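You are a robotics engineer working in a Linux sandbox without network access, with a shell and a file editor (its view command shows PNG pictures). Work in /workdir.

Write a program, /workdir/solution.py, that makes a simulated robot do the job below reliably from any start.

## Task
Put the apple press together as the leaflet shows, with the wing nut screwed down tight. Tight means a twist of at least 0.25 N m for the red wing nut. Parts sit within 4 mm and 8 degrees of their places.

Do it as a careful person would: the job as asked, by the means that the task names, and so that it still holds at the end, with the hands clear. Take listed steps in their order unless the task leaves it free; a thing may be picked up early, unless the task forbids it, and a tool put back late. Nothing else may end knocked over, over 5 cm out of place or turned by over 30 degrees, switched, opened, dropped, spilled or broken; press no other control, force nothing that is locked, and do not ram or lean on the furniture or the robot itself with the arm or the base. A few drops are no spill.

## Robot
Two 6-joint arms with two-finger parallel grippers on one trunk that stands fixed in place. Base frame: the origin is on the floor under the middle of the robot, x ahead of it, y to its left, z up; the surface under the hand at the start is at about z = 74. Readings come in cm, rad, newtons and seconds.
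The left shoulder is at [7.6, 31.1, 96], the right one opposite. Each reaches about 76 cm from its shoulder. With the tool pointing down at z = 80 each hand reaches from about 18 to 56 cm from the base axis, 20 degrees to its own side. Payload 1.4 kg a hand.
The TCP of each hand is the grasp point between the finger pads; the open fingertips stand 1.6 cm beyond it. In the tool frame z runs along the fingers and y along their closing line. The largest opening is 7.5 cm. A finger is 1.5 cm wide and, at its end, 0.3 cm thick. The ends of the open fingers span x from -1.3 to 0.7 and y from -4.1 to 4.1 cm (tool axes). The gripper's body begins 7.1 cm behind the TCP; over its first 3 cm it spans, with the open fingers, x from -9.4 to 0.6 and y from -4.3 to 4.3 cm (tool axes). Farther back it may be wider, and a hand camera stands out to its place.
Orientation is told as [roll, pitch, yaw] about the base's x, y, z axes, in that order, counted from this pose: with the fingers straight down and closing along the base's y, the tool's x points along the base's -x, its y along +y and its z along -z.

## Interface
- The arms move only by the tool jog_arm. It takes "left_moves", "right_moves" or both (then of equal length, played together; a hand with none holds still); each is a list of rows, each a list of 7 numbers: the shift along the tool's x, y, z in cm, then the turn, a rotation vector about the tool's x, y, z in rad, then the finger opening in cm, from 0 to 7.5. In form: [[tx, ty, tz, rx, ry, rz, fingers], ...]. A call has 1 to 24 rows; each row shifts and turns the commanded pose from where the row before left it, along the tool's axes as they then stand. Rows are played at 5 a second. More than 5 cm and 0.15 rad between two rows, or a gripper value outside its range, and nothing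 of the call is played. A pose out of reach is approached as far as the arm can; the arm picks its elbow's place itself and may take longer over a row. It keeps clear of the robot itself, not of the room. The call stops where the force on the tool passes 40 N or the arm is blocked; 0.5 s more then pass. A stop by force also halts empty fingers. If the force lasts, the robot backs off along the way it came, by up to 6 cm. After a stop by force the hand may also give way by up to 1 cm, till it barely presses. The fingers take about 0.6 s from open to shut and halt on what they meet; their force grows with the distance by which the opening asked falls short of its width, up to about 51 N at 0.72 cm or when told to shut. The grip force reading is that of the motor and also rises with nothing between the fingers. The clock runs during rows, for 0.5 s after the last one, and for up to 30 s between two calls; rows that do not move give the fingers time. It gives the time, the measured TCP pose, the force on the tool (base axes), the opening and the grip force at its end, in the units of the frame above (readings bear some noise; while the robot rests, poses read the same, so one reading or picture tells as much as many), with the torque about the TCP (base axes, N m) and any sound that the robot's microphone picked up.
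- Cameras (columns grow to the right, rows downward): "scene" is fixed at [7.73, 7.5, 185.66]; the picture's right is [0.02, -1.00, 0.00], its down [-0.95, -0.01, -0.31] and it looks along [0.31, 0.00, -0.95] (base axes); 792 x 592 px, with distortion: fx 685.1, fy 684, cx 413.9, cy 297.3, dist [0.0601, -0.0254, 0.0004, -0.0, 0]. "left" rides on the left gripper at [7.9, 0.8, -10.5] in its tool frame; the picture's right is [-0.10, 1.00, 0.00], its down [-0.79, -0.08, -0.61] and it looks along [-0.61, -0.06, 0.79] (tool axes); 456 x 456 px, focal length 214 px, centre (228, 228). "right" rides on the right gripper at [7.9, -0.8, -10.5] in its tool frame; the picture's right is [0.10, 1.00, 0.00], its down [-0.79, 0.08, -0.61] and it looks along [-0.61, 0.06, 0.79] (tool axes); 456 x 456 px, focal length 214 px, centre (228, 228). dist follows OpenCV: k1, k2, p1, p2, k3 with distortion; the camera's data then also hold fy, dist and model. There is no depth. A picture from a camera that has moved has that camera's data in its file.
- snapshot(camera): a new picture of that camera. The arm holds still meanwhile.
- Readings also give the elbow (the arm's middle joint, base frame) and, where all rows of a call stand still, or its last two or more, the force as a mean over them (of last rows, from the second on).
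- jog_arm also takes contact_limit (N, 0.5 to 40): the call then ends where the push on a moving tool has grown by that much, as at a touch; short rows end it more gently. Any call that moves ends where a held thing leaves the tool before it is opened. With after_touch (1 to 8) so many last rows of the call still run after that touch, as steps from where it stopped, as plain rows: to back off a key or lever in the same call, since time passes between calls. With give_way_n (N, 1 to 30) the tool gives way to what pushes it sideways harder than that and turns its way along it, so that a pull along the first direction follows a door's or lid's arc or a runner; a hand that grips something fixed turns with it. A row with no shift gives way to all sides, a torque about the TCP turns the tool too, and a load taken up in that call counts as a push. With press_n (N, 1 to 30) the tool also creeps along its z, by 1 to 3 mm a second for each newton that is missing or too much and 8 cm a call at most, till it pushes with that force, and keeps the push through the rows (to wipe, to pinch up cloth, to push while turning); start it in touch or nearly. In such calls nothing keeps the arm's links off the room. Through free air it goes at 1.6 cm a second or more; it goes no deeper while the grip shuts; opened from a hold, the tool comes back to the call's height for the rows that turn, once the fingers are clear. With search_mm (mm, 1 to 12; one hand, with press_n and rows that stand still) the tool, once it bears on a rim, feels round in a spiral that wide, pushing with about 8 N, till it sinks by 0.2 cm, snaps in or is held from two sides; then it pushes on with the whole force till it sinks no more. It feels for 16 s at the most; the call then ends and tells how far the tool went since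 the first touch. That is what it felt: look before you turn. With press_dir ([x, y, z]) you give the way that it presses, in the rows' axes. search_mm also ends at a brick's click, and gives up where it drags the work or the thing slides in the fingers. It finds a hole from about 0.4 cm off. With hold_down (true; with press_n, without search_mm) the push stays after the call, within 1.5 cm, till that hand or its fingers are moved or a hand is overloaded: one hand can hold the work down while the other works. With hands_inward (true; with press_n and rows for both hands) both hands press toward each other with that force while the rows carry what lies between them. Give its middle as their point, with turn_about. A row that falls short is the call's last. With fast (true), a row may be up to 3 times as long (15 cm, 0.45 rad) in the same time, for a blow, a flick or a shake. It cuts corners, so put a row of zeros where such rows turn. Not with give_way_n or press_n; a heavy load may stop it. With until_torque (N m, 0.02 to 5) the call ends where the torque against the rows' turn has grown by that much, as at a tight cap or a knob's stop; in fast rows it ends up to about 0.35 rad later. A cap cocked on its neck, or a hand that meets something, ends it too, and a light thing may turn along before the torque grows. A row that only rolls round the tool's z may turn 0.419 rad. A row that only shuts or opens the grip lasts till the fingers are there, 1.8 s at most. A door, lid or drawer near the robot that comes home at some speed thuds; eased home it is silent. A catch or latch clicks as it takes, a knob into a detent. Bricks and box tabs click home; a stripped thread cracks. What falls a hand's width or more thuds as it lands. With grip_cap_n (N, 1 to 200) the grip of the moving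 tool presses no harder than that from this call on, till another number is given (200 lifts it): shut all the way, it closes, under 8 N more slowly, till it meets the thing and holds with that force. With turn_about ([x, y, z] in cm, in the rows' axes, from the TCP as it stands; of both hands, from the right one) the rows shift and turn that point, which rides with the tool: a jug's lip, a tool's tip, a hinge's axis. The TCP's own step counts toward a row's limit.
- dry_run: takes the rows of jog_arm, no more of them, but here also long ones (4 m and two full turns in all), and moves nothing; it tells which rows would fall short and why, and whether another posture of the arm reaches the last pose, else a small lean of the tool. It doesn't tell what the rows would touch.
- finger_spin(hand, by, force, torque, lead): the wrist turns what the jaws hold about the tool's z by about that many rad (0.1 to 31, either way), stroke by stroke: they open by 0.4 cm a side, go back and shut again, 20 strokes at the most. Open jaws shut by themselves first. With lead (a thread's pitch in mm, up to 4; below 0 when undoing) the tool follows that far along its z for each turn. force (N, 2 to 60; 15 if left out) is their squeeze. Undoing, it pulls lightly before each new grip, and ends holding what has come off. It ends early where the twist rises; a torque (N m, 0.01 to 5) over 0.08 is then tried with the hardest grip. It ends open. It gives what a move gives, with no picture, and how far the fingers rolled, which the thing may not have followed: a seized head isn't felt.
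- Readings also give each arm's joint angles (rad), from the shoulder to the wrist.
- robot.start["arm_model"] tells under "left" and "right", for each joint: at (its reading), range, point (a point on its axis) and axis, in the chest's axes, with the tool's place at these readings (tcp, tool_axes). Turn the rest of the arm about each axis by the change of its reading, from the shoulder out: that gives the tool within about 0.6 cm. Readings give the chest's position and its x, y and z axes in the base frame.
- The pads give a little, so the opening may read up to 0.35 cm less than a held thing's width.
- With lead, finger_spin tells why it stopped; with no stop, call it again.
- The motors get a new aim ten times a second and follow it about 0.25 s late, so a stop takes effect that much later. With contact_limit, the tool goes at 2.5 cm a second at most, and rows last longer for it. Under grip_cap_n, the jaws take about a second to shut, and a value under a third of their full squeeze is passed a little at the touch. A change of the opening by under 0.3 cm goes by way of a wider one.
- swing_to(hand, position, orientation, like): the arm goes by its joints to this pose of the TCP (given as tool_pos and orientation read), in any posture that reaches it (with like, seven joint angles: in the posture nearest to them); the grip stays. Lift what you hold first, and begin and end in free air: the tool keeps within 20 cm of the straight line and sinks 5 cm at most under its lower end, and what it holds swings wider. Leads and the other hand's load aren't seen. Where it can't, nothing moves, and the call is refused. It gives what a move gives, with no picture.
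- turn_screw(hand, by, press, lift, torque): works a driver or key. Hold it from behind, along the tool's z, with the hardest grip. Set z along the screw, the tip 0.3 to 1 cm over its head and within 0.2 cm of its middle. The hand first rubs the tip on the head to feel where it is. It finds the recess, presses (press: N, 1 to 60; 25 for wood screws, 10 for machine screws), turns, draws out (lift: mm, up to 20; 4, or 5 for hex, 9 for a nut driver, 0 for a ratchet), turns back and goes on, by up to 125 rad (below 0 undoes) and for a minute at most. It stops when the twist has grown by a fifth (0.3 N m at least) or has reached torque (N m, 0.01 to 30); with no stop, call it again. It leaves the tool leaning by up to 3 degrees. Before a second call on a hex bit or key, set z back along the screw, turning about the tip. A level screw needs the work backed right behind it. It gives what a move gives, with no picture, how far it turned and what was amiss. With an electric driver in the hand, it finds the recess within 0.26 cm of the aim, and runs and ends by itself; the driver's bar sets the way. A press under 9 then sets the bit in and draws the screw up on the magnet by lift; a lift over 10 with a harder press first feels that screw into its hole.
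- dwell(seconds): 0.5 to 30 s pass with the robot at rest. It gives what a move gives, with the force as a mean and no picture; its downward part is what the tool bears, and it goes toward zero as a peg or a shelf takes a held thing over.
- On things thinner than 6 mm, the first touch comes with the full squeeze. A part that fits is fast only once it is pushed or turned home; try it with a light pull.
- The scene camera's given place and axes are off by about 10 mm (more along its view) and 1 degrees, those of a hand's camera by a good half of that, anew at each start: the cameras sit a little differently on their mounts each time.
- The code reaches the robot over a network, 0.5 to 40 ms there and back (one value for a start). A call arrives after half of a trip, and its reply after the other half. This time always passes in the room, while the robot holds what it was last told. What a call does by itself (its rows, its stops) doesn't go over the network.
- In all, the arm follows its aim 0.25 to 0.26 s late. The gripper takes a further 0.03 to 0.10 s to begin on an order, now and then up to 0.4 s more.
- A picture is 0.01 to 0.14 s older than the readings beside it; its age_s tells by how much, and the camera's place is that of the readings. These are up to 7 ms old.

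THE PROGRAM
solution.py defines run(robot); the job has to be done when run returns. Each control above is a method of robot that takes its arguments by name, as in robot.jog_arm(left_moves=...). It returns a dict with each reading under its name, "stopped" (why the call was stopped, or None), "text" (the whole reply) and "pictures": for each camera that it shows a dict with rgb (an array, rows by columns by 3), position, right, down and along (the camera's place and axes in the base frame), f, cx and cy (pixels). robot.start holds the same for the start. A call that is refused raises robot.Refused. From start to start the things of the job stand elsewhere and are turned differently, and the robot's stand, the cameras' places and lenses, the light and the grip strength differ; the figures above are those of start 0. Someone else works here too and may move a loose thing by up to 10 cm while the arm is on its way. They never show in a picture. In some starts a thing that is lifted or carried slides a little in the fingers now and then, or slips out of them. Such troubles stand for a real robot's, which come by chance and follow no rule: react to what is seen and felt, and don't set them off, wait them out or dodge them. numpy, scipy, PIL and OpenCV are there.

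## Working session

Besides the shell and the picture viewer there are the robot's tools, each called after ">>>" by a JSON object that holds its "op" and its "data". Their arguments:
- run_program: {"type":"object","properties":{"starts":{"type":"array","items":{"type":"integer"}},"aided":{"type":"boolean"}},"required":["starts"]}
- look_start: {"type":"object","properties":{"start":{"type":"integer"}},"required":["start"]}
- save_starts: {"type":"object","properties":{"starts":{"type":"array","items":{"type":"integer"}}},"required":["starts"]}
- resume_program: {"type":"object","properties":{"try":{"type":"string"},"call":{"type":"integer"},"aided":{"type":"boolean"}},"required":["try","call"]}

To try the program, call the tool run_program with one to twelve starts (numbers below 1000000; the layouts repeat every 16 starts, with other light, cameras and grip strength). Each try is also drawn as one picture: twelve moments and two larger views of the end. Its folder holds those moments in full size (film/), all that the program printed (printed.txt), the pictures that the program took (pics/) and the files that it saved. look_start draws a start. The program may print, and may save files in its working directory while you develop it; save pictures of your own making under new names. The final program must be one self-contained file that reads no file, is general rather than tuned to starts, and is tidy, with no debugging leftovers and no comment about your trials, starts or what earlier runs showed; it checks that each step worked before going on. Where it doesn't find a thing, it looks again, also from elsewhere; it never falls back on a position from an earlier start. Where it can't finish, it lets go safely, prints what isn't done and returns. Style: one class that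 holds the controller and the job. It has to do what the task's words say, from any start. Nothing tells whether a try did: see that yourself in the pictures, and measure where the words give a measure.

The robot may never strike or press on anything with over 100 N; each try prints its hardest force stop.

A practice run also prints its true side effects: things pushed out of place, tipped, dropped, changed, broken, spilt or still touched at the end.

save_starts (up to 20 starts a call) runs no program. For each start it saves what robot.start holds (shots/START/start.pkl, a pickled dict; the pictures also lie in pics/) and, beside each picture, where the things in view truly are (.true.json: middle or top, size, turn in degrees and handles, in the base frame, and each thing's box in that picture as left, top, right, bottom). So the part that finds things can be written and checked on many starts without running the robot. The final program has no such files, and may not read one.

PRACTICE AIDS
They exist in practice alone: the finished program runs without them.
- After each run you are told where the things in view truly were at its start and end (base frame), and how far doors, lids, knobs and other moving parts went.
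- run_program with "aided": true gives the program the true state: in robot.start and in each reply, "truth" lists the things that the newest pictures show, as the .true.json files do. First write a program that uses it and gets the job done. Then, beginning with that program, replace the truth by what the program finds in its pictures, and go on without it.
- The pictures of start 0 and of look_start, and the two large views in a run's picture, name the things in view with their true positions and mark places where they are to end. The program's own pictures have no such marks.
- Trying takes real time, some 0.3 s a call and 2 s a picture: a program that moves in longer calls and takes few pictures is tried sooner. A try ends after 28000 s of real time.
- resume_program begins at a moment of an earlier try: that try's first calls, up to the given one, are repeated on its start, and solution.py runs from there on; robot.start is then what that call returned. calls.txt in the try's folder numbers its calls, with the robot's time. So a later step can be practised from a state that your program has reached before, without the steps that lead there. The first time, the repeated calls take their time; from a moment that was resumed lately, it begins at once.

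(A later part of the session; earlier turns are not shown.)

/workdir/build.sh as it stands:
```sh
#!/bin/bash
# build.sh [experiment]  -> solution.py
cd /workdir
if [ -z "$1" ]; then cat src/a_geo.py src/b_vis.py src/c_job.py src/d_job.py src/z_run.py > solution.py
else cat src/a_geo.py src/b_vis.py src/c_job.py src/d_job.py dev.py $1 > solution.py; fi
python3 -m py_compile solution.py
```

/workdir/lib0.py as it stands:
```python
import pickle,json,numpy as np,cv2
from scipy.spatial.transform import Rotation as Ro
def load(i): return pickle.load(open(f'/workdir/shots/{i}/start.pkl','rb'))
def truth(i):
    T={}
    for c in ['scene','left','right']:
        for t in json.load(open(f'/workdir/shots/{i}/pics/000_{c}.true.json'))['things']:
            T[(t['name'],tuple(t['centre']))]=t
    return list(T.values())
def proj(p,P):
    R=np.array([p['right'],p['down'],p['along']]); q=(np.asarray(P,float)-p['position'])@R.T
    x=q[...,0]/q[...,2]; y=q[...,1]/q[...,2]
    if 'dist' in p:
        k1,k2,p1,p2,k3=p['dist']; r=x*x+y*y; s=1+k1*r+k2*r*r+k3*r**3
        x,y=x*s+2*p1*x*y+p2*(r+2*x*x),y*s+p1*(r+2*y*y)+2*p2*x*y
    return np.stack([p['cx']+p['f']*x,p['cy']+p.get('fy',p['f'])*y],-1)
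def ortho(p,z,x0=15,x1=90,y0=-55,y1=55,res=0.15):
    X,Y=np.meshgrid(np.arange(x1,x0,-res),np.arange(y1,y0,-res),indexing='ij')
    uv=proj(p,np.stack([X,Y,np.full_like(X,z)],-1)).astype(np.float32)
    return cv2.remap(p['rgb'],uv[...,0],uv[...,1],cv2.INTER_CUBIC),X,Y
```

```bash
cd /workdir && cat dev.py x9.py t10.py ev.sh; cat bases.json
```

```text
# ================================================================ development only
import pickle,time,os
np.set_printoptions(suppress=True,precision=2,linewidth=220)
def overlay(view,items,z=3,crop=None,name=None):
    "items: (frame,shape,screens)"
    im=cv2.resize(np.clip(255*(view.rgb/255)**.8,0,255).astype(np.uint8)[...,::-1],None,fx=z,fy=z,interpolation=cv2.INTER_CUBIC)
    A=[]
    for frame,shape,screens in items:
        px,n,t,_=traced(view,frame,shape,screens)
        if not len(px): continue
        o,s=edge_offsets(view,px,n,t,1.25); A.append(px)
        for p,oo,ss in zip(px,o,s):
            cv2.circle(im,tuple(((p+.5)*z*8-4).astype(int).tolist()),7,(0,255,0) if abs(oo)<.6 and ss>3 else (255,0,255),-1,cv2.LINE_AA,3)
    if crop and A:
        A=np.vstack(A);c=((A.min(0)+A.max(0))/2*z).astype(int); c=np.clip(c,crop//2,np.array(im.shape[1::-1])-crop//2); im=im[c[1]-crop//2:c[1]+crop//2,c[0]-crop//2:c[0]+crop//2].copy()
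    if name: cv2.putText(im,name,(3,16),0,.5,(0,255,255),1)
    return im
_fit=fit
MM=np.array([10,10,10,57.3,57.3,57.3])
_out=open('dbg.txt','a');_print=print
def print(*a,**k): _print(*a,**k,file=_out,flush=True)
LOG=[];PEND={}
def fit(view,frame,shape,doubt,screens=()):
    t=time.time();r=_fit(view,frame,shape,doubt,screens)
    import sys; who=sys._getframe(1); th=who.f_locals.get('thing'); tag=who.f_code.co_name+(':'+th.kind if th else '')
    print('   fit',getattr(view,'n',''),view.name,tag,'share %.2f/%d'%(r.share,r.count),nudge_between(frame,r.frame)*[1,1,1,57.3,57.3,57.3],'sd',(np.sqrt(np.diag(r.doubt))*[10,10,10,57.3,57.3,57.3]).round(1))
    LOG.append(dict(n=view.n,tag=tag,cam=view.frame.copy(),prior=frame,frame=r.frame,doubt=doubt,screens=[vars(s) for s in screens]))
    if r.share>.3:
        PEND.setdefault('items',[]).append((SimpleNamespace(**vars(view)),r.frame,shape,screens))
    return r
def flush():
    it=PEND.pop('items',None)
    if it:
        v=it[-1][0];os.makedirs('ov',exist_ok=True)
        cv2.imwrite('ov/%03d_%s.jpg'%(v.n,v.name),overlay(v,[(v.frame@inverse(a.frame)@f,s,put(v.frame@inverse(a.frame),c)) for a,f,s,c in it],z=2))
class Spy:
    def __init__(s,r,n=0): s.r=r;s.start=r.start;s.Refused=r.Refused;s.n=n;s.truth=None
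    def __getattr__(s,k):
        def f(**a):
            r=getattr(s.r,k)(**a);s.n+=1
            ex=[l for l in r['text'].split('\n') if l and not l.startswith(('time','left_','right_','chest','left joints','right joints'))]
            if (ex and k!='snapshot') or r['stopped']: print('   call',s.n,k,r['stopped'],ex)
            if r.get('truth'): s.truth=r['truth']
            return r
        return f
class Dev(ApplePress):
    def picture(self,name):
        flush();v=super().picture(name);v.n=self.robot.n;os.makedirs('raw',exist_ok=True);cv2.imwrite('raw/%03d_%s.png'%(v.n,name),v.rgb[...,::-1].astype(np.uint8))
        LOG.append(dict(n=v.n,tag='picture',name=name,given=v.given,errors=self.errors.copy(),mount=self.mount,width={h:self.width(h) for h in HANDS},truth=self.robot.truth));return v
    def travel(self,hand,frame):
        t=time.time();r=super().travel(hand,frame)
        print('  travel',self.robot.n,hand,frame[:3,3],r,'%.1fs'%(time.time()-t),'t=%.0f'%self.reading['time'],'off',nudge_between(frame,self.where(hand))*[1,1,1,57.3,57.3,57.3]);return r
    def tru(self,name,near=None):
        L=[t for t in self.robot.truth or [] if name in t['name']]
        if near is not None and L: L=[min(L,key=lambda t:np.linalg.norm(np.array(t['centre'])-near))]
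        return [(t['centre'],t['yaw'],t['tilt']) for t in L]
    def pick(self,way):
        print('PICK',self.robot.n,way.thing.kind,way.hand,'w',way.hold.width,'tilt',round(np.arccos(-way.hold.frame[2,2])/DEG),'place',getattr(way,'place','move'),'early %.1f'%getattr(way,'early',0),'cost %.1f'%way.cost,way.thing.frame[:3,3])
        r=super().pick(way);print('  picked',r,self.width(way.hand));return r
    def insert(self,way):
        r=super().insert(way);print('  inserted',self.robot.n,r is not None);return r
    def sight(self,way,pressing=False):
        g=way.thing.gripped;r=super().sight(way,pressing)
        if r is not None: print('   sight',self.robot.n,'press' if pressing else 'free',nudge_between(r,self.pose_of(way.thing))*MM,'slid' if g is not way.thing.gripped and way.thing.kind!='hoop' else '',self.tru(way.thing.kind,self.pose_of(way.thing)[:3,3]))
        return r
    def lower(self,thing,goal,height,stride,gain):
        r=super().lower(thing,goal,height,stride,gain)
        if thing.hand: print('   lower',round(height*10,1),r,nudge_between(goal,self.pose_of(thing))*MM,self.reading[thing.hand+'_force'])
        return r
    def swivel(self,hand,angle,pace,**o):
        r=super().swivel(hand,angle,pace,**o)
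        if self.width(hand)<7 and self.nut.frame is not None: print('   swivel',self.robot.n,round(angle*57.3),r,self.width(hand),self.reading[hand+'_ft_torque'][2],self.nut.frame[:3,3],round(yaw_of(self.nut.frame)*57.3))
        return r
    def fingers(self,hand,opening):
        super().fingers(hand,opening)
        if not opening and self.nut.place and abs(self.width(hand)-2.45)>.1 and abs(self.width(hand)-5.93)>.1: print('   shut',self.robot.n,self.width(hand),self.reading[hand+'_grip_force'])
    def see_nut(self,hand,doubt):
        r=super().see_nut(hand,doubt);print('   nut',r,self.nut.frame[:3,3],round(yaw_of(self.nut.frame)*57.3),self.tru('nut'));return r
    def judge(self,thing):
        f=thing.frame;r=super().judge(thing);print('  judge',r,thing.kind,f[:3,3],'base',self.base.frame[:2,3],'lean %.1f'%(lean_of(f)*57.3),self.tru(thing.kind,f[:3,3]));return r
    def set_down(self,thing):
        print('NOTE setdown@%d'%self.robot.n);r=super().set_down(thing);print('NOTE',r);return r
    def hunt(self,thing):
        print('NOTE HUNT %s@%d'%(thing.kind,self.robot.n));self.keep('hunt%d'%self.robot.n);super().hunt(thing)
        print('NOTE found@%d'%self.robot.n,thing.frame[:3,3],'lean %.0f'%(lean_of(thing.frame)*57.3),self.tru(thing.kind,thing.frame[:3,3]))
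    def identify(self,thing,spot):
        print('NOTE id',spot.round());return super().identify(thing,spot)
    def advance(self):
        f=self.open_places()
        if not f or f[0]>9 or len(f)==10: self.keep(str(f[0]) if f else 'screw')
        t=time.time();r=super().advance();print('  step',r,'%.0f s'%(time.time()-t));return r
    def keep(self,tag):
        flush();d={k:v for k,v in vars(self).items() if k not in('robot','reading')}
        pickle.dump((self.robot.n,d),open('state_%s.pkl'%tag,'wb'));pickle.dump(LOG,open('log.pkl','wb'));print('KEPT',tag,'call',self.robot.n)
    def report(self):
        for h in HANDS:
            e=self.errors[ERRORS[h]];print(h,'q',e[:6]*57.3,'sag',e[6:9]*1e4,'sh',e[9:12],'he',e[12:15],e[15:]*57.3)
        print('base',self.base.frame[:3,3],yaw_of(self.base.frame)*57.3)
def resumed(robot,path):
    n,d=pickle.load(open('/workdir/runs/'+path,'rb'));j=Dev.__new__(Dev);vars(j).update(d);j.robot=Spy(robot,n);j.reading=robot.start;return j
def finish(j,job):
    t=time.time()
    try: job();print('DONE')
    except RuntimeError as e: print('FAILED',e);_print('FAILED',e)
    except Exception:
        import traceback;print('FAILED',traceback.format_exc().replace('\n',' | '));raise
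    finally: j.keep('end');j.report();print('real %.0f s sim %.0f s'%(time.time()-t,j.reading['time']))
    j.stand_clear()
def go_on(j):
    for _ in range(30):
        j.recover();j.advance()
        if j.tight: return
def run(robot):
    j=Dev(Spy(robot));finish(j,j.build)
# offline planning test on all layouts
import time,sys,json
exec(open('solution.py').read())
from lib0 import truth,load
np.set_printoptions(suppress=True,precision=1,linewidth=200)
B=json.load(open('bases.json'))
KIND={'beech stave':('stave',0),'steel hoop':('hoop',.95),'round pressing plate':('plate',2.15),'spacer block':('spacer',1.75),'brass thrust collar':('collar',.6),'red wing nut':('nut',1.5)}
class R: Refused=Exception
def make(i):
    r=R();r.start=load(i);j=ApplePress(r);j.reading=dict(r.start)
    for h in HANDS: setp(j,h,tool((24, 47 * SIDE[h], 104), 0.7 * SIDE[h], 15 * DEG))
    v=view_of(r.start['pictures']['scene']);v.name='scene';j.first_base=HERE
    b=B[str(i)];j.note(j.base,upright(b[0],b[1],RING_TOP));j.first_base=j.base.frame
    j.find(v,j.leaflet);j.find(v,j.rack);T=truth(i)
    for t in j.parts[10:]:
        c=[x for x in T if KIND.get(x['name'],[0])[0]==t.kind and all(o.frame is None or o.kind!=t.kind or np.linalg.norm(o.frame[:2,3]-x['centre'][:2])>1 for o in j.parts)]
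        j.note(t,upright(*c[0]['centre'][:2],TABLE,np.radians(c[0]['yaw'])) if c else upright(40,-12,TABLE))
    j.tabletop=cv2.convexHull(np.vstack([skin(s)[:, :2] for s in j.solids(j.leaflet)]).astype(np.float32))
    return j
def setp(j,h,f):
    j.reading[h+'_tool_pos']=f[:3,3];j.reading[h+'_orientation']=Rotation.from_matrix(f[:3,:3]@np.diag([-1.,1,-1])).as_euler('xyz');j.aim[h]=f
def trav(j,h,f):
    t=time.time();c=route(h,j.where(h),f,j.balls(h),j.obstacles(h),.15*len(j.load(h)),j.random);setp(j,h,f)
    return ('FAIL' if c is None else '%dc'%len(c))+('/%.0fs'%(time.time()-t) if time.time()-t>1.5 else '')
if __name__=='__main__':
  for i in map(int,sys.argv[1:]):
    j=make(i);out=[]
    while j.open_places():
        fr=j.open_places();k=PLACES[fr[0]].kind;t=time.time()
        w=j.plan_stave(j.racked()) if k=='stave' else j.plan_part(j.loose(k)[0],fr[0]);dt=time.time()-t
        if not np.isfinite(w.cost): out.append(k+' NOWAY');th=j.loose(k)[0];th.slot=None;th.place=fr[0];th.frame=j.base.frame@PLACES[fr[0]].frame;continue
        h,th=w.hand,w.thing;o=OTHER[h];a=trav(j,o,tool((24, 47 * SIDE[o], 104), 0.7 * SIDE[o], 15 * DEG)) if j.where(o)[2,3]<103 else ''
        j.opening[h]=j.reading[h+'_gripper_width']=w.hold.width+1.6;g=th.frame@j.best_pick(h,th,w.hold)[1]@w.hold.frame
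        b=trav(j,h,shifted(g,3.6*UP));th.hand=h;th.slot=None;th.in_hand=inverse(w.hold.frame);j.opening[h]=0;j.reading[h+'_gripper_width']=w.hold.width
        seat=j.base.frame@PLACES[w.place].frame@w.turned;c=trav(j,h,shifted(seat,(PLACES[w.place].mouth+1.3)*UP)@w.hold.frame)
        j.note(th,seat);th.place=w.place;j.reading[h+'_gripper_width']=w.hold.width+.9
        setp(j,h,shifted(seat@w.hold.frame,(3.3+w.early if w.place<11 else max(3.3,94.75-(seat@w.hold.frame)[2,3]))*UP))
        out.append('%s%s%d:%.0f%s %s'%(w.place if k=='stave' else k[:3]+' ',h[0]+('T' if w.hold.width==1.2 else ''),round(np.arccos(-w.hold.frame[2,2])/DEG),w.cost,' e%.1f'%w.early if w.early else '',','.join(x for x in(a,b,c) if 'F' in x or '/' in x))+(' plan%.0fs'%dt if dt>6 else ''))
    h,hold,first=j.plan_strokes();print(i,'|'.join(out),'| strokes',h,round(np.arccos(-hold.frame[2,2])/DEG),round(first/DEG),flush=True)
#!/bin/bash
# compact event log of a run
python3 - "$@" <<'P'
import sys,glob,re
for f in sorted(sum([glob.glob('/workdir/runs/%s*/dbg.txt'%a) for a in sys.argv[1:]],[])):
    print('==',f.split('/')[-2]);cur=''
    for l in open(f):
        l=l.rstrip();w=l.split()
        if not w: continue
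        if w[0]=='PICK':
            if cur: print(cur)
            cur='%s %s %s w%s t%s:'%(w[1],w[2],w[3][0],w[5],w[7])
        elif w[0]=='fit':
            sh=w[5].split('/')[0];tag=w[3].replace('fit_thing:','').replace('see_load','L').replace('see_base','B').split(':')[0]
            if cur and float(sh)<.62: cur+=' %s@%s=%s'%(tag,w[1],w[5])
        elif w[0]=='lower' and w[2]=='False': cur+=' x'
        elif w[0]=='picked' and w[1]=='False': cur+=' NOPICK'
        elif w[0]=='inserted': cur+=' in' if w[2]=='True' else ' NOT-IN'
        elif w[0]=='travel' and ' False ' in l: cur+=' NOTRAVEL@'+w[1]
        elif w[0]=='call': cur+=' [%s %s]'%(w[1],re.sub(r'.*\[','',l)[1:75])
        elif w[0]=='shut': cur+=' shut'+w[2]
        elif w[0] in('RECOVER','FAILED','DONE','real','NOTE'): cur+=' '+l.strip()
    print(cur)
P
{"0": [49.4, -3.5, 0.0], "1": [59.3, 6.1, 0.0], "2": [54.5, -8.6, 0.0], "3": [49.4, -3.4, 0.0], "4": [59.6, -3.5, 0.0], "5": [54.5, -3.4, 0.0], "6": [54.4, 11.4, 0.0], "7": [49.5, -3.5, 0.0], "8": [59.6, 1.5, 0.0], "9": [49.4, 1.5, 0.0], "10": [44.5, -3.4, 0.0], "11": [54.4, 11.6, 0.0], "12": [44.5, -3.2, 0.0], "13": [44.5, -3.4, 0.0], "14": [49.5, -3.8, -2.0], "15": [49.5, -3.5, 0.0]}
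```

```bash
cd /workdir && ./build.sh x9.py && echo ok
```

```text
ok
```

>>> {"op": "run_program", "data": {"starts": [3,10,12,4], "aided": true}}

```text
start 3: the program ran to its end; ended at 1476 s after 994 calls; force stops 0; side effects: none; picture: runs/020_start3/film.png
truly, at the start (base frame, cm): beech stave middle [38.4, 32.6, 80.0], turned -84.0 degrees; beech stave middle [38.8, 28.4, 80.0], turned -84.0 degrees; beech stave middle [39.3, 24.3, 80.0], turned -84.0 degrees; beech stave middle [39.7, 20.1, 80.0], turned -84.0 degrees; beech stave middle [40.2, 15.9, 80.0], turned -84.0 degrees; beech stave middle [32.4, 32.0, 80.0], turned -84.0 degrees; beech stave middle [32.9, 27.8, 80.0], turned -84.0 degrees; beech stave middle [33.3, 23.6, 80.0], turned -84.0 degrees; beech stave middle [33.7, 19.5, 80.0], turned -84.0 degrees; beech stave middle [34.2, 15.3, 80.0], turned -84.0 degrees; steel hoop middle [52.8, 29.5, 74.9], turned -100.0 degrees; round pressing plate middle [48.3, -35.9, 76.1], turned 1.0 degrees; spacer block middle [31.9, -23.0, 75.7], turned -172.0 degrees; spacer block middle [29.9, -9.6, 75.7], turned 87.0 degrees; brass thrust collar middle [36.3, -30.0, 74.6], turned 179.0 degrees; red wing nut middle [53.9, -19.1, 75.5], turned 112.0 degrees
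truly, at the end (base frame, cm): beech stave middle [44.0, -1.6, 83.0], turned 162.0 degrees; beech stave middle [55.0, -5.2, 83.0], turned -18.0 degrees; beech stave middle [49.5, -9.2, 83.0], turned -91.0 degrees; beech stave middle [46.1, -8.2, 83.0], turned -126.0 degrees; beech stave middle [46.2, 1.2, 83.0], turned -54.0 degrees; beech stave middle [44.0, -5.3, 83.0], turned -162.0 degrees; beech stave middle [55.0, -1.7, 83.0], turned -162.0 degrees; beech stave middle [52.9, 1.2, 83.0], turned -126.0 degrees; beech stave middle [52.9, -8.1, 83.0], turned -54.0 degrees; steel hoop middle [49.4, -3.5, 87.3], turned -93.0 degrees; round pressing plate middle [49.6, -3.5, 80.1], turned 31.0 degrees; spacer block middle [49.5, -3.4, 87.5], turned -174.0 degrees; spacer block middle [49.4, -3.5, 84.0], turned 87.0 degrees; brass thrust collar middle [49.6, -3.5, 89.9], turned -169.0 degrees; red wing nut middle [49.5, -3.5, 92.0], turned 21.0 degrees; stave stand middle [36.3, 23.8, 75.4], turned -84.0 degrees

start 10: the program ran to its end; ended at 1141 s after 685 calls; force stops 0; side effects: none; picture: runs/020_start10/film.png
truly, at the start (base frame, cm): beech stave middle [36.9, 31.0, 80.0], turned -89.0 degrees; beech stave middle [37.0, 26.8, 80.0], turned -89.0 degrees; beech stave middle [37.1, 22.6, 80.0], turned -89.0 degrees; beech stave middle [37.2, 18.4, 80.0], turned -89.0 degrees; beech stave middle [37.3, 14.2, 80.0], turned -89.0 degrees; beech stave middle [30.9, 30.9, 80.0], turned -89.0 degrees; beech stave middle [31.0, 26.7, 80.0], turned -89.0 degrees; beech stave middle [31.1, 22.5, 80.0], turned -89.0 degrees; beech stave middle [31.2, 18.3, 80.0], turned -89.0 degrees; beech stave middle [31.3, 14.1, 80.0], turned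 -89.0 degrees; steel hoop middle [52.0, 30.2, 74.9], turned 20.0 degrees; round pressing plate middle [35.9, -26.3, 76.1], turned 32.0 degrees; spacer block middle [50.6, -22.9, 75.7], turned 118.0 degrees; spacer block middle [63.7, -33.2, 75.7], turned 124.0 degrees; brass thrust collar middle [45.8, 17.3, 74.6], turned 175.0 degrees; red wing nut middle [47.2, -36.0, 75.5], turned 45.0 degrees
truly, at the end (base frame, cm): beech stave middle [44.6, -9.3, 83.0], turned -90.0 degrees; beech stave middle [39.0, -1.7, 83.0], turned 162.0 degrees; beech stave middle [39.1, -5.3, 83.0], turned -162.0 degrees; beech stave middle [50.1, -5.3, 83.0], turned -18.0 degrees; beech stave middle [41.1, 1.1, 83.0], turned -54.0 degrees; beech stave middle [44.5, 2.3, 83.0], turned -90.0 degrees; beech stave middle [50.0, -1.8, 83.0], turned -162.0 degrees; beech stave middle [47.9, 1.2, 83.0], turned -126.0 degrees; beech stave middle [48.0, -8.2, 83.0], turned -54.0 degrees; steel hoop middle [44.4, -3.4, 87.3], turned 25.0 degrees; round pressing plate middle [44.4, -3.5, 80.1], turned 35.0 degrees; spacer block middle [44.6, -3.4, 84.0], turned 118.0 degrees; spacer block middle [44.6, -3.5, 87.5], turned 124.0 degrees; brass thrust collar middle [44.5, -3.5, 89.9], turned 170.0 degrees; red wing nut middle [44.5, -3.5, 92.0], turned 19.0 degrees; stave stand middle [34.1, 22.5, 75.4], turned -89.0 degrees

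start 12: the program ran to its end; ended at 1932 s after 1293 calls; force stops 0; side effects: none; picture: runs/020_start12/film.png
truly, at the start (base frame, cm): beech stave middle [31.5, 30.9, 80.0], turned -90.0 degrees; beech stave middle [31.5, 26.7, 80.0], turned -90.0 degrees; beech stave middle [31.6, 22.5, 80.0], turned -90.0 degrees; beech stave middle [31.6, 18.3, 80.0], turned -90.0 degrees; beech stave middle [31.6, 14.1, 80.0], turned -90.0 degrees; beech stave middle [25.5, 30.8, 80.0], turned -90.0 degrees; beech stave middle [25.5, 26.6, 80.0], turned -90.0 degrees; beech stave middle [25.6, 22.4, 80.0], turned -90.0 degrees; beech stave middle [25.6, 18.2, 80.0], turned -90.0 degrees; beech stave middle [25.6, 14.0, 80.0], turned -90.0 degrees; steel hoop middle [48.7, 24.2, 74.9], turned 77.0 degrees; round pressing plate middle [33.9, -24.7, 76.1], turned -18.0 degrees; spacer block middle [39.2, -43.7, 75.7], turned 71.0 degrees; spacer block middle [47.5, -24.7, 75.7], turned -136.0 degrees; brass thrust collar middle [24.3, -24.6, 74.6], turned 58.0 degrees; red wing nut middle [58.9, 3.9, 75.5], turned 126.0 degrees
truly, at the end (base frame, cm): beech stave middle [41.2, 1.2, 83.0], turned -54.0 degrees; beech stave middle [44.5, 2.2, 83.0], turned -90.0 degrees; beech stave middle [47.9, 1.1, 83.0], turned -126.0 degrees; beech stave middle [39.0, -1.7, 83.0], turned 161.0 degrees; beech stave middle [50.0, -5.3, 83.0], turned -18.0 degrees; beech stave middle [50.0, -1.7, 83.0], turned -163.0 degrees; beech stave middle [44.6, -9.4, 83.0], turned -90.0 degrees; beech stave middle [41.1, -8.2, 83.0], turned -126.0 degrees; beech stave middle [39.0, -5.3, 83.0], turned 18.0 degrees; steel hoop middle [44.3, -3.5, 87.3], turned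 84.0 degrees; round pressing plate middle [44.6, -3.5, 80.1], turned -19.0 degrees; spacer block middle [44.6, -3.5, 87.5], turned 71.0 degrees; spacer block middle [44.5, -3.5, 84.0], turned -136.0 degrees; brass thrust collar middle [44.4, -3.5, 89.9], turned 57.0 degrees; red wing nut middle [44.5, -3.5, 92.0], turned 108.0 degrees; stave stand middle [28.6, 22.4, 75.4], turned -90.0 degrees

start 4: the program ran to its end; ended at 766 s after 490 calls; force stops 0; side effects: none; picture: runs/020_start4/film.png
truly, at the start (base frame, cm): beech stave middle [50.9, 32.3, 80.0], turned -93.0 degrees; beech stave middle [50.7, 28.1, 80.0], turned -93.0 degrees; beech stave middle [50.4, 23.9, 80.0], turned -93.0 degrees; beech stave middle [50.2, 19.7, 80.0], turned -93.0 degrees; beech stave middle [50.0, 15.6, 80.0], turned -93.0 degrees; beech stave middle [44.9, 32.7, 80.0], turned -93.0 degrees; beech stave middle [44.7, 28.5, 80.0], turned -93.0 degrees; beech stave middle [44.4, 24.3, 80.0], turned -93.0 degrees; beech stave middle [44.2, 20.1, 80.0], turned -93.0 degrees; beech stave middle [44.0, 15.9, 80.0], turned -93.0 degrees; steel hoop middle [64.7, 20.0, 74.9], turned -160.0 degrees; round pressing plate middle [68.9, -27.3, 76.1], turned -180.0 degrees; spacer block middle [47.4, -30.4, 75.7], turned -110.0 degrees; spacer block middle [59.3, -18.1, 75.7], turned 12.0 degrees; brass thrust collar middle [48.7, -19.4, 74.6], turned -131.0 degrees; red wing nut middle [40.3, -5.2, 75.5], turned -161.0 degrees
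truly, at the end (base frame, cm): beech stave middle [62.9, 1.1, 83.0], turned -126.0 degrees; beech stave middle [54.0, -1.7, 83.0], turned -17.0 degrees; beech stave middle [56.0, 1.3, 83.0], turned -54.0 degrees; beech stave middle [62.9, -8.2, 83.0], turned -54.0 degrees; beech stave middle [65.0, -1.7, 83.0], turned -164.0 degrees; beech stave middle [54.0, -5.3, 83.0], turned -162.0 degrees; beech stave middle [64.9, -5.2, 83.0], turned -18.0 degrees; steel hoop middle [59.4, -3.3, 87.4], turned -157.0 degrees; round pressing plate middle [68.9, -27.3, 76.1], turned -180.0 degrees; spacer block middle [47.4, -30.4, 75.7], turned -110.0 degrees; spacer block middle [59.3, -18.1, 75.7], turned 12.0 degrees; brass thrust collar middle [48.7, -19.4, 74.6], turned -131.0 degrees; red wing nut middle [40.3, -5.2, 75.5], turned -161.0 degrees; stave stand middle [47.4, 24.1, 75.4], turned -93.0 degrees
FAILED neither hand can get at the hoop
```

```bash
cd /workdir && ./ev.sh 020 | cut -c1-900
```

```text
== 020_start10
35 stave l w1.2 t35: in
62 stave l w1.2 t25: in
89 stave l w1.2 t25: x in
127 stave l w1.2 t25: in
153 stave l w1.2 t25: in
180 stave l w1.2 t30: x L@216=0.00/0 L@216=0.00/0 L@216=0.00/0 in
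233 stave r w1.2 t25: in
263 stave r w1.2 t30: rack@266=0.61/175 in
290 stave l w1.2 t25: in
319 stave l w1.2 t25: in
344 hoop l w2.4 t10: L@355=0.61/192 in
376 plate r w4.0 t20: in plate@412=0.32/106 plate@412=0.25/110 plate@412=0.25/121
412 spacer r w5.2 t15: in
445 spacer r w5.2 t30: in
474 collar l w3.6 t25: in collar@502=0.60/64
502 nut r w2.5 t15: in [675 stopped in row 20 (right hand): the torque grew by the amount asked; the c] DONE real 1720 s sim 1135 s
== 020_start12
 NOTE HUNT hoop@35 NOTE id [ 84. -50.  75.] NOTE id [ 75. -22.  95.] hoop@39=0.33/240 hoop@39=0.28/239 hoop@39=0.29/240 hoop@39=0.25/259 hoop@39=0.27/215 hoop@39=0.29/234 hoop@39=0.24/272 hoop@39=0.34/242 hoop@39=0.29/226 hoop@39=0.27/247 hoop@39=0.28/252 hoop@42=0.30/242 hoop@42=0.26/238 hoop@42=0.29/243 hoop@42=0.22/241 hoop@42=0.30/231 hoop@42=0.25/241 hoop@42=0.33/231 hoop@42=0.24/305 hoop@42=0.32/239 hoop@42=0.28/230 hoop@42=0.31/242 NOTE id [ 91. -55.  75.] NOTE id [85. 47. 75.] NOTE id [44. -3. 93.] hoop@45=0.31/298 hoop@45=0.41/245 hoop@45=0.38/268 hoop@45=0.39/277 hoop@45=0.40/245 hoop@45=0.31/313 hoop@45=0.36/272 hoop@45=0.37/285 hoop@45=0.36/287 hoop@45=0.41/245 hoop@45=0.34/243 hoop@48=0.38/179 hoop@48=0.44/203 hoop@48=0.35/175 hoop@48=0.48/201 hoop@48=0.50/196 hoop@48=0.40/183 hoop@48=0.34/211 hoop@48=0.36/154 hoop@48=0.42/182 hoop@48=0.42/169 hoop@48=0.33/191 NOTE id [50. 2
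70 stave l w1.2 t25: rack@74=0.49/311 in
97 stave l w1.2 t25: rack@100=0.48/361 in
122 stave l w1.2 t25: rack@125=0.48/374 x L@144=0.57/14 L@157=0.00/0 L@157=0.00/0 L@157=0.00/0 L@159=0.60/18 L@173=0.00/0 L@173=0.00/0 L@173=0.00/0 x L@187=0.61/13 x L@198=0.55/13 L@211=0.00/0 L@211=0.00/0 L@211=0.00/0 L@227=0.00/0 L@227=0.00/0 L@227=0.00/0 x L@241=0.46/13 x x NOT-IN NOTE setdown@262 NOTE True
275 stave l w1.2 t20: in
301 stave l w1.2 t20: [303 left hand out of reach, approached as far as the arm can: row 18 (row 18: ] NOTRAVEL@303 NOPICK
303 stave l w1.2 t15: [306 left hand out of reach, approached as far as the arm can: row 2 (row 2: th] NOTRAVEL@306 NOPICK
306 stave l w1.2 t10: rack@310=0.59/408 L@331=0.00/0 L@331=0.00/0 L@331=0.00/0 L@333=0.61/24 L@345=0.00/0 L@345=0.00/0 L@345=0.00/0 x L@359=0.60/15 L@371=0.00/0 L@371=0.00/0 L@371=0.00/0 L@387=0.00/0 L@387=0.00/0 L@387=0.00/0 x L@415=0.00/0 L@415=0.00/0 L@415=0.00/0 L@430=0.00/0 L@430=0.00/0 L@430=0.00/0 L@432=0.61/23 x L@444=0.40/14 NOT-IN NOTE setdown@444 NOTE True
457 stave l w1.2 t30: L@468=0.58/49 L@468=0.59/48 L@468=0.59/49 L@481=0.59/24 in
484 stave r w1.2 t25: rack@490=0.57/271 in
513 stave l w1.2 t30: rack@518=0.44/207 in stave@542=0.60/20
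542 stave l w2.8 t35: x in stave@581=0.56/40
581 stave r w1.2 t20: in
611 stave l w1.2 t20: in
638 stave l w1.2 t15: x L@662=0.00/0 L@662=0.00/0 L@662=0.00/0 NOT-IN NOTE setdown@662 NOTE True
676 stave l w1.2 t30: L@686=0.61/41 x L@698=0.00/0 L@698=0.00/0 L@698=0.00/0 NOT-IN NOTE setdown@698 NOTE True
711 stave l w1.2 t35: x L@734=0.00/0 L@734=0.00/0 L@734=0.00/0 NOT-IN NOTE setdown@734 NOTE True
747 stave l w1.2 t10: x L@768=0.00/0 L@768=0.00/0 L@768=0.00/0 NOT-IN NOTE setdown@768 NOTE True
781 stave l w1.2 t20: L@803=0.00/0 L@803=0.00/0 L@803=0.00/0 L@805=0.00/0 L@805=0.00/0 L@805=0.00/0 NOT-IN NOTE setdown@805 NOTE True
818 stave l w1.2 t40: B@828=0.59/89 L@828=0.57/21 L@841=0.00/0 L@841=0.00/0 L@841=0.00/0 L@843=0.00/0 L@843=0.00/0 L@843=0.00/0 NOT-IN NOTE setdown@843 NOTE True
856 stave l w1.2 t25: x L@878=0.00/0 L@878=0.00/0 L@878=0.00/0 NOT-IN NOTE setdown@878 NOTE True
891 stave l w1.2 t30: L@911=0.00/0 L@911=0.00/0 L@911=0.00/0 L@913=0.53/34 L@924=0.00/0 L@924=0.00/0 L@924=0.00/0 L@926=0.00/0 L@926=0.00/0 L@926=0.00/0 NOT-IN NOTE setdown@926 NOTE True
939 stave r w1.2 t25: in
969 hoop l w2.4 t10: L@982=0.26/212 in
997 plate r w4.0 t20: in plate@1032=0.53/85 plate@1032=0.29/112 plate@1032=0.36/119
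1032 spacer r w5.2 t15: in
1064 spacer r w5.2 t25: in
1093 collar r w3.6 t15: in collar@1119=0.60/45 collar@1119=0.47/67
1119 nut l w2.5 t30: L@1132=0.51/60 L@1132=0.57/63 L@1132=0.56/64 in [1281 stopped in row 19 (right hand): the torque grew by the amount asked; the c] DONE real 2671 s sim 1926 s
== 020_start3
36 stave l w1.2 t25: rack@39=0.53/318 in
63 stave l w1.2 t25: in
89 stave l w1.2 t25: rack@92=0.60/325 x x x x x x L@169=0.60/31 L@169=0.00/0 x x x L@203=0.51/37 L@203=0.57/35 L@203=0.59/37 x NOT-IN NOTE setdown@215 L@217=0.58/69 NOTE True
228 stave l w1.2 t20: in
255 stave l w1.2 t30: x x x x x L@327=0.61/14 L@327=0.60/34 L@327=0.57/34 L@339=0.00/0 L@339=0.00/0 L@339=0.00/0 x x L@367=0.59/16 x in
394 stave l w2.8 t40: L@405=0.55/50 in
422 stave r w1.2 t30: x in
464 stave l w1.2 t40: in
493 stave l w1.2 t45: in
520 stave l w1.2 t30: in
546 stave l w1.2 t30: L@569=0.00/0 L@569=0.00/0 L@569=0.00/0 in
586 hoop l w2.4 t20: L@598=0.33/218 L@598=0.56/202 L@610=0.54/191 L@610=0.54/190 L@610=0.54/190 in L@612=0.54/193 L@612=0.55/193 L@612=0.55/194 L@614=0.54/192 L@614=0.54/193 L@614=0.53/193 L@616=0.55/192 L@616=0.54/193 L@616=0.54/192
619 hoop r w2.4 t25: L@632=0.33/217 L@632=0.60/206 L@632=0.60/206 L@644=0.58/192 L@644=0.58/191 L@644=0.57/191 in L@646=0.57/192 L@646=0.57/192 L@646=0.58/192 L@648=0.59/193 L@648=0.59/193 L@648=0.59/193
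651 hoop r w2.4 t25: L@661=0.57/215 in
676 plate r w4.0 t25: in x B@704=0.55/128 plate@704=0.14/47 plate@704=0.18/63 plate@704=0.24/97 plate@704=0.24/101 plate@704=0.24/105
704 spacer r w5.2 t25: B@714=0.55/115 x [736 heard: thud']] in spacer@745=0.38/101
745 spacer r w5.2 t25: in
777 collar r w3.6 t25: collar@780=0.09/82 NOPICK NOTE HUNT collar@780 NOTE id [ 30. -30.  75.] collar@785=0.45/82 collar@785=0.38/82 collar@785=0.47/82 collar@785=0.32/82 collar@785=0.33/82 collar@785=0.28/83 NOTE found@788 [ 29.1  -30.08  74.  ] lean 0 [([29.3, -30.2, 74.6], -177.0, 0)]
788 collar r w3.6 t30: in
816 nut r w2.5 t25: L@827=0.57/65 in [978 stopped in row 15 (right hand): the torque grew by the amount asked; the c] DONE real 2245 s sim 1469 s
== 020_start4
37 stave r w1.2 t65: x x in
87 stave r w1.2 t60: x x x in
151 stave l w1.2 t65: in
180 stave l w1.2 t70: x x in
232 stave l w1.2 t45: in
259 stave l w1.2 t45: in
284 stave l w1.2 t40: x in
321 stave l w2.8 t35: in
349 stave l w1.2 t45: in
373 stave l w1.2 t65: in stave@396=0.48/54
396 hoop l w2.4 t50: in
433 hoop r w2.4 t35: [448 stopped in row 2 (right hand): the held thing left the tool; the commanded] NOT-IN NOTE HUNT hoop@448 NOTE id [80. 54. 75.] hoop@456=0.16/324 hoop@456=0.16/302 hoop@456=0.23/77 hoop@456=0.15/316 hoop@456=0.13/98 hoop@456=0.12/314 hoop@456=0.18/124 hoop@456=0.13/317 hoop@456=0.36/77 hoop@456=0.20/124 hoop@456=0.17/314 hoop@459=0.13/326 hoop@459=0.15/320 hoop@459=0.16/295 hoop@459=0.23/107 hoop@459=0.13/300 hoop@459=0.14/312 hoop@459=0.08/321 hoop@459=0.27/107 hoop@459=0.14/311 hoop@459=0.13/309 hoop@459=0.17/217 NOTE id [88. 54. 75.] NOTE id [ 25. -49.  75.] hoop@464=0.17/300 hoop@464=0.20/227 hoop@464=0.19/229 hoop@464=0.18/260 hoop@464=0.14/268 hoop@464=0.19/230 hoop@464=0.17/300 hoop@464=0.17/261 hoop@464=0.17/283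 hoop@464=0.16/319 hoop@464=0.18/292 hoop@467=0.29/138 hoop@467=0.26/162 hoop@467=0.34/144 hoop@467=0.38/315 hoop@467=0.39/177 hoop@467=0.36/138 hoop
```

View /workdir/runs/020_start3/film.png

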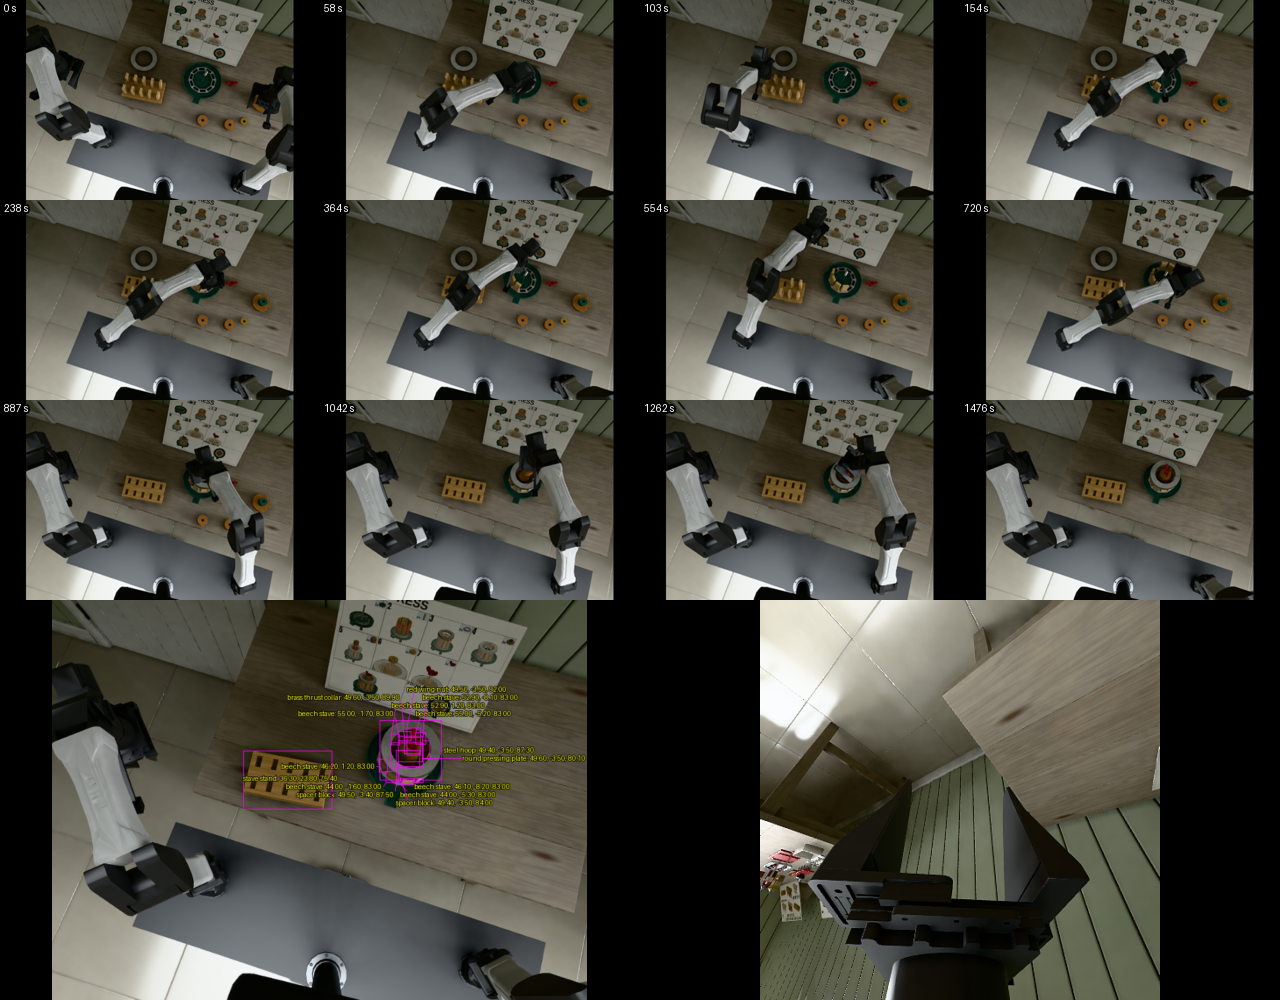

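```bash
cd /workdir && awk '/^PICK 89/,/^PICK 228/' runs/020_start3/dbg.txt | grep -v "fit .* see_base" | cut -c1-210 | head -90
```

```text
PICK 89 stave left w 1.2 tilt 25 place 3 early 0.0 cost 5.9 [38.17 28.89 79.66]
  travel 91 left [38.19 28.84 87.56] True 3.6s t=176 off [-0.09 -0.04 -0.16  0.22  0.22  0.53]
   fit 92 left fit_thing:rack share 0.60/325 [ 0.13  0.02  0.14 -0.01  0.28 -0.15] sd [0.1 0.1 0.1 0.1 0.1 0. ]
  picked True 1.12
  travel 99 left [44.   -4.84 90.12] True 15.3s t=194 off [-0.04 -0.04  0.13 -0.41 -0.34 -0.25]
   fit 100 left see_load:stave share 0.85/36 [ 0.   -0.05 -0.01 -0.03 -0.29  0.08] sd [0.4 1.  0.4 0.5 0.3 0.7]
   fit 100 left see_load:stave share 0.90/33 [ 0.08 -0.3  -0.13 -0.24 -0.22  0.12] sd [0.8 2.3 1.1 0.7 0.4 1.1]
   fit 100 left see_load:stave share 0.86/45 [ 0.13 -0.55 -0.23 -0.74  0.14  0.05] sd [1.  2.8 1.3 0.7 0.2 1.5]
   sight 100 free [-1.42 -1.98 29.66 -0.27 -0.67 -0.36]  [([43.9, -5.4, 86.0], -163.0, 1)]
   lower 18.0 True [-1.31 -0.3  17.28  0.19  0.05 -0.04] [-1.4, 1.0, -2.1]
   lower -3.0 False [ 0.67 -0.32 13.85 -0.27 -0.34  0.18] [1.0, -0.9, 12.2]
   fit 112 left see_load:stave share 0.87/18 [-0.08  0.    0.01  0.29  0.23  0.12] sd [0.5 1.  0.4 0.5 0.6 0.7]
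   fit 112 left see_load:stave share 0.92/20 [ 0.06 -0.3  -0.13 -0.18  0.07  0.07] sd [0.9 2.5 1.1 0.8 1.  1.1]
   fit 112 left see_load:stave share 0.94/18 [ 0.11 -0.46 -0.2  -0.33  0.04  0.13] sd [1.2 3.  1.4 0.9 1.2 1.6]
   sight 112 free [ 1.74 -0.14 20.03  0.39  0.56  0.2 ]  [([44.3, -5.2, 85.0], -162.0, 0)]
   lower 18.0 True [-0.53 -0.21 18.02  0.06 -0.01 -0.12] [-2.8, 3.3, -0.9]
   lower -3.0 False [ 1.15 -1.28 13.17 -0.6  -0.53  0.01] [0.3, 0.3, 14.6]
   fit 123 left see_load:stave share 0.76/20 [-0.01 -0.04  0.    0.35  0.06  0.06] sd [0.5 1.  0.4 0.6 0.6 0.7]
   fit 123 left see_load:stave share 0.88/18 [ 0.04 -0.17 -0.1   0.99  0.08  0.06] sd [1.  2.7 1.2 0.9 1.2 1.1]
   fit 123 left see_load:stave share 0.89/18 [ 0.08 -0.34 -0.17  0.72  0.32  0.08] sd [1.2 3.3 1.5 1.  1.3 1.6]
   sight 123 free [ 1.49 -1.   17.34  0.11  0.19 -0.04]  [([44.2, -5.2, 84.8], -162.0, 1)]
   lower 18.0 True [ 0.26  0.05 16.56 -0.16 -0.08  0.09] [4.3, -3.9, 0.9]
   lower -3.0 False [ 1.04 -2.12 12.92 -0.83 -0.56  0.32] [-4.0, 2.8, 10.8]
   fit 134 left see_load:stave share 0.69/19 [-0.02 -0.03 -0.01  0.05 -0.01  0.06] sd [0.5 1.  0.4 0.7 0.6 0.7]
   fit 134 left see_load:stave share 0.91/16 [-0.03 -0.02 -0.04  2.78  1.01  0.07] sd [1.  2.6 1.1 0.9 1.2 1.1]
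   fit 134 left see_load:stave share 0.80/29 [ 0.   -0.17 -0.1   2.55  1.27  0.07] sd [1.  3.  1.4 0.7 0.3 1.6]
   sight 134 free [-0.14  0.93 19.06  0.07  0.2  -0.23]  [([43.9, -4.9, 85.0], -162.0, 4)]
   lower 18.0 True [-0.45  0.82 17.05  0.12  0.1   0.16] [3.9, -3.1, 0.2]
   lower -3.0 False [-0.89  0.57 12.44 -0.1   0.01  0.28] [-3.8, 3.0, 10.5]
   fit 146 left see_load:stave share 0.76/22 [-0.09  0.03 -0.02  0.01  0.11  0.12] sd [0.5 1.  0.4 0.7 0.5 0.7]
   fit 146 left see_load:stave share 0.90/22 [-0.02 -0.04 -0.06  3.19  1.13  0.07] sd [0.9 2.4 1.1 0.8 0.9 1.1]
   fit 146 left see_load:stave share 0.82/27 [  0.24  -0.75   0.78 -11.97  -4.68   0.52] sd [0.9 2.6 1.  0.9 0.6 1.4]
   sight 146 free [ 1.77 -2.62 20.24 -0.25 -0.25  0.27]  [([44.2, -5.3, 85.1], -162.0, 4)]
   lower 18.0 True [-0.3   0.25 18.53  0.01  0.19 -0.11] [1.4, -2.2, 0.8]
   lower -3.0 False [ 0.98 -3.75 10.83 -1.11 -0.56 -0.12] [0.7, 0.3, 13.2]
   fit 158 left see_load:stave share 0.69/18 [-0.02 -0.03 -0.02  0.02 -0.03  0.06] sd [0.5 1.  0.5 0.7 0.6 0.7]
   fit 158 left see_load:stave share 0.89/28 [-0.1   0.17  0.04  6.41  2.29  0.04] sd [0.8 2.4 1.1 0.7 0.3 1.1]
   fit 158 left see_load:stave share 0.79/32 [-0.1   0.21 -0.09  9.04  3.01  0.02] sd [1.  3.  1.4 0.9 0.4 1.7]
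   sight 158 free [-2.58 -0.55 19.8   5.91  2.66 -0.46] slid [([43.7, -5.0, 85.1], -163.0, 7)]
   lower 18.0 True [ 1.47  1.49 19.87  0.2  -0.23  0.11] [0.0, -1.9, 0.4]
   lower -3.0 False [ 1.02 -1.88 12.55 -0.59 -0.39  0.32] [-2.7, 3.1, 12.3]
   fit 169 left see_load:stave share 0.88/13 [ 0.01 -0.02  0.02  0.21  0.04 -0.  ] sd [0.6 1.1 0.4 0.5 0.6 0.7]
   fit 169 left see_load:stave share 0.60/31 [-0.63  1.29 -0.31 12.26  6.38  0.08] sd [0.5 1.2 0.5 2.  0.7 1.1]
   fit 169 left see_load:stave share 0.00/0 [0. 0. 0. 0. 0. 0.] sd [ 5.7 14.2  8.  16.4  6.9  1.7]
   sight 169 free [ 2.68  1.05 17.49  0.66  0.03  0.2 ]  [([44.2, -4.8, 84.9], -162.0, 2)]
   lower 18.0 True [-1.05  0.37 17.32  0.06  0.16  0.11] [4.3, -3.5, -0.2]
   lower -3.0 False [-0.08 -2.24 12.51 -0.67 -0.18  0.2 ] [1.2, 1.3, 11.1]
   fit 180 left see_load:stave share 0.77/41 [ 0.01 -0.04  0.03  0.1   0.12 -0.01] sd [0.4 1.1 0.4 0.6 0.2 0.7]
   fit 180 left see_load:stave share 0.83/41 [-0.04  0.15  0.02  3.52  1.09 -0.02] sd [0.5 1.1 0.7 0.8 0.3 1.1]
   fit 180 left see_load:stave share 0.81/39 [-0.09  0.33 -0.12  7.88  2.32 -0.03] sd [0.7 1.7 0.7 0.9 0.4 1.7]
   sight 180 free [-1.93 -1.48 19.62 -0.09  0.38 -0.18]  [([43.7, -4.8, 85.1], -162.0, 3)]
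   lower 18.0 True [ 0.17 -0.63 18.11 -0.32  0.03  0.08] [1.8, -2.4, 0.5]
   lower -3.0 False [ 0.92 -3.56 10.31 -1.06 -0.45 -0.19] [-1.5, -0.2, 13.2]
   fit 192 left see_load:stave share 0.66/16 [ 0.01 -0.03  0.03 -0.1  -0.05  0.01] sd [0.5 1.1 0.4 0.6 0.6 0.7]
   fit 192 left see_load:stave share 0.68/36 [-0.56  1.32 -0.1  12.07  5.23  0.04] sd [0.5 1.1 0.4 1.8 0.6 1.1]
   fit 192 left see_load:stave share 0.71/32 [-0.49  1.61  0.06 16.59  4.02 -0.08] sd [0.6 1.3 0.5 2.7 1.  1.7]
   sight 192 free [-6.43  9.52 19.08 11.5   5.35 -0.38] slid [([43.8, -4.9, 85.2], -163.0, 5)]
   lower 18.0 True [ 0.01  0.36 18.24  0.15 -0.01  0.02] [-1.7, 0.8, 0.7]
   lower -3.0 False [ 4.1  -4.69 10.49 -1.45 -0.82 -0.29] [-4.6, 4.0, 7.1]
   fit 203 left see_load:stave share 0.51/37 [ 0.04 -0.    0.04  0.09 -0.58 -0.  ] sd [0.4 1.1 0.3 0.7 0.3 0.7]
   fit 203 left see_load:stave share 0.57/35 [ 0.1  -0.09  0.62 -1.75 -1.76  0.07] sd [1.3 4.1 1.2 5.2 1.5 1.1]
   fit 203 left see_load:stave share 0.59/37 [ 0.01  0.34  0.71  4.19 -0.65  0.16] sd [0.7 1.8 0.7 2.  0.7 1.6]
   sight 203 free [-4.04 11.06 16.74  1.35  0.72  0.35]  [([44.0, -4.7, 85.3], -162.0, 6)]
   lower 18.0 True [-0.14  0.11 18.27  0.15  0.04  0.16] [0.6, 0.1, 0.2]
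   lower -3.0 False [ 3.15 -5.34  9.53 -1.57 -0.75 -0.46] [-5.4, 3.4, 7.2]
  inserted 215 False
  step False 202 s
NOTE setdown@215
  travel 216 left [33.13  5.98 86.37] True 5.4s t=318 off [-0.02 -0.06  0.08  0.34  0.09 -0.16]
   fit 217 left see_load:stave share 0.58/69 [ 0.09  0.02  0.04  0.61 -0.79 -0.01] sd [0.7 0.6 0.3 0.4 0.5 0.7]
   fit 217 left see_load:stave share 0.85/74 [ 1.05 -0.74 -0.14 -5.56 -8.5  -0.23] sd [1.  0.9 0.3 0.9 1.  1. ]
   fit 217 left see_load:stave share 0.86/71 [ 1.08 -0.77 -0.14 -5.26 -8.21 -0.44] sd [1.1 1.  0.4 1.  1.  1.4]
   lower 5.0 True [-0.49  0.56  5.44 -0.01  0.03  0.09] [-0.1, 0.9, 1.2]
   lower -5.0 True [-0.04  0.78 -4.53  0.03 -0.    0.24] [-0.6, -0.4, 2.0]
NOTE True
PICK 228 stave left w 1.2 tilt 20 place 0 early 0.0 cost 6.1 [33.  6. 79.]
```

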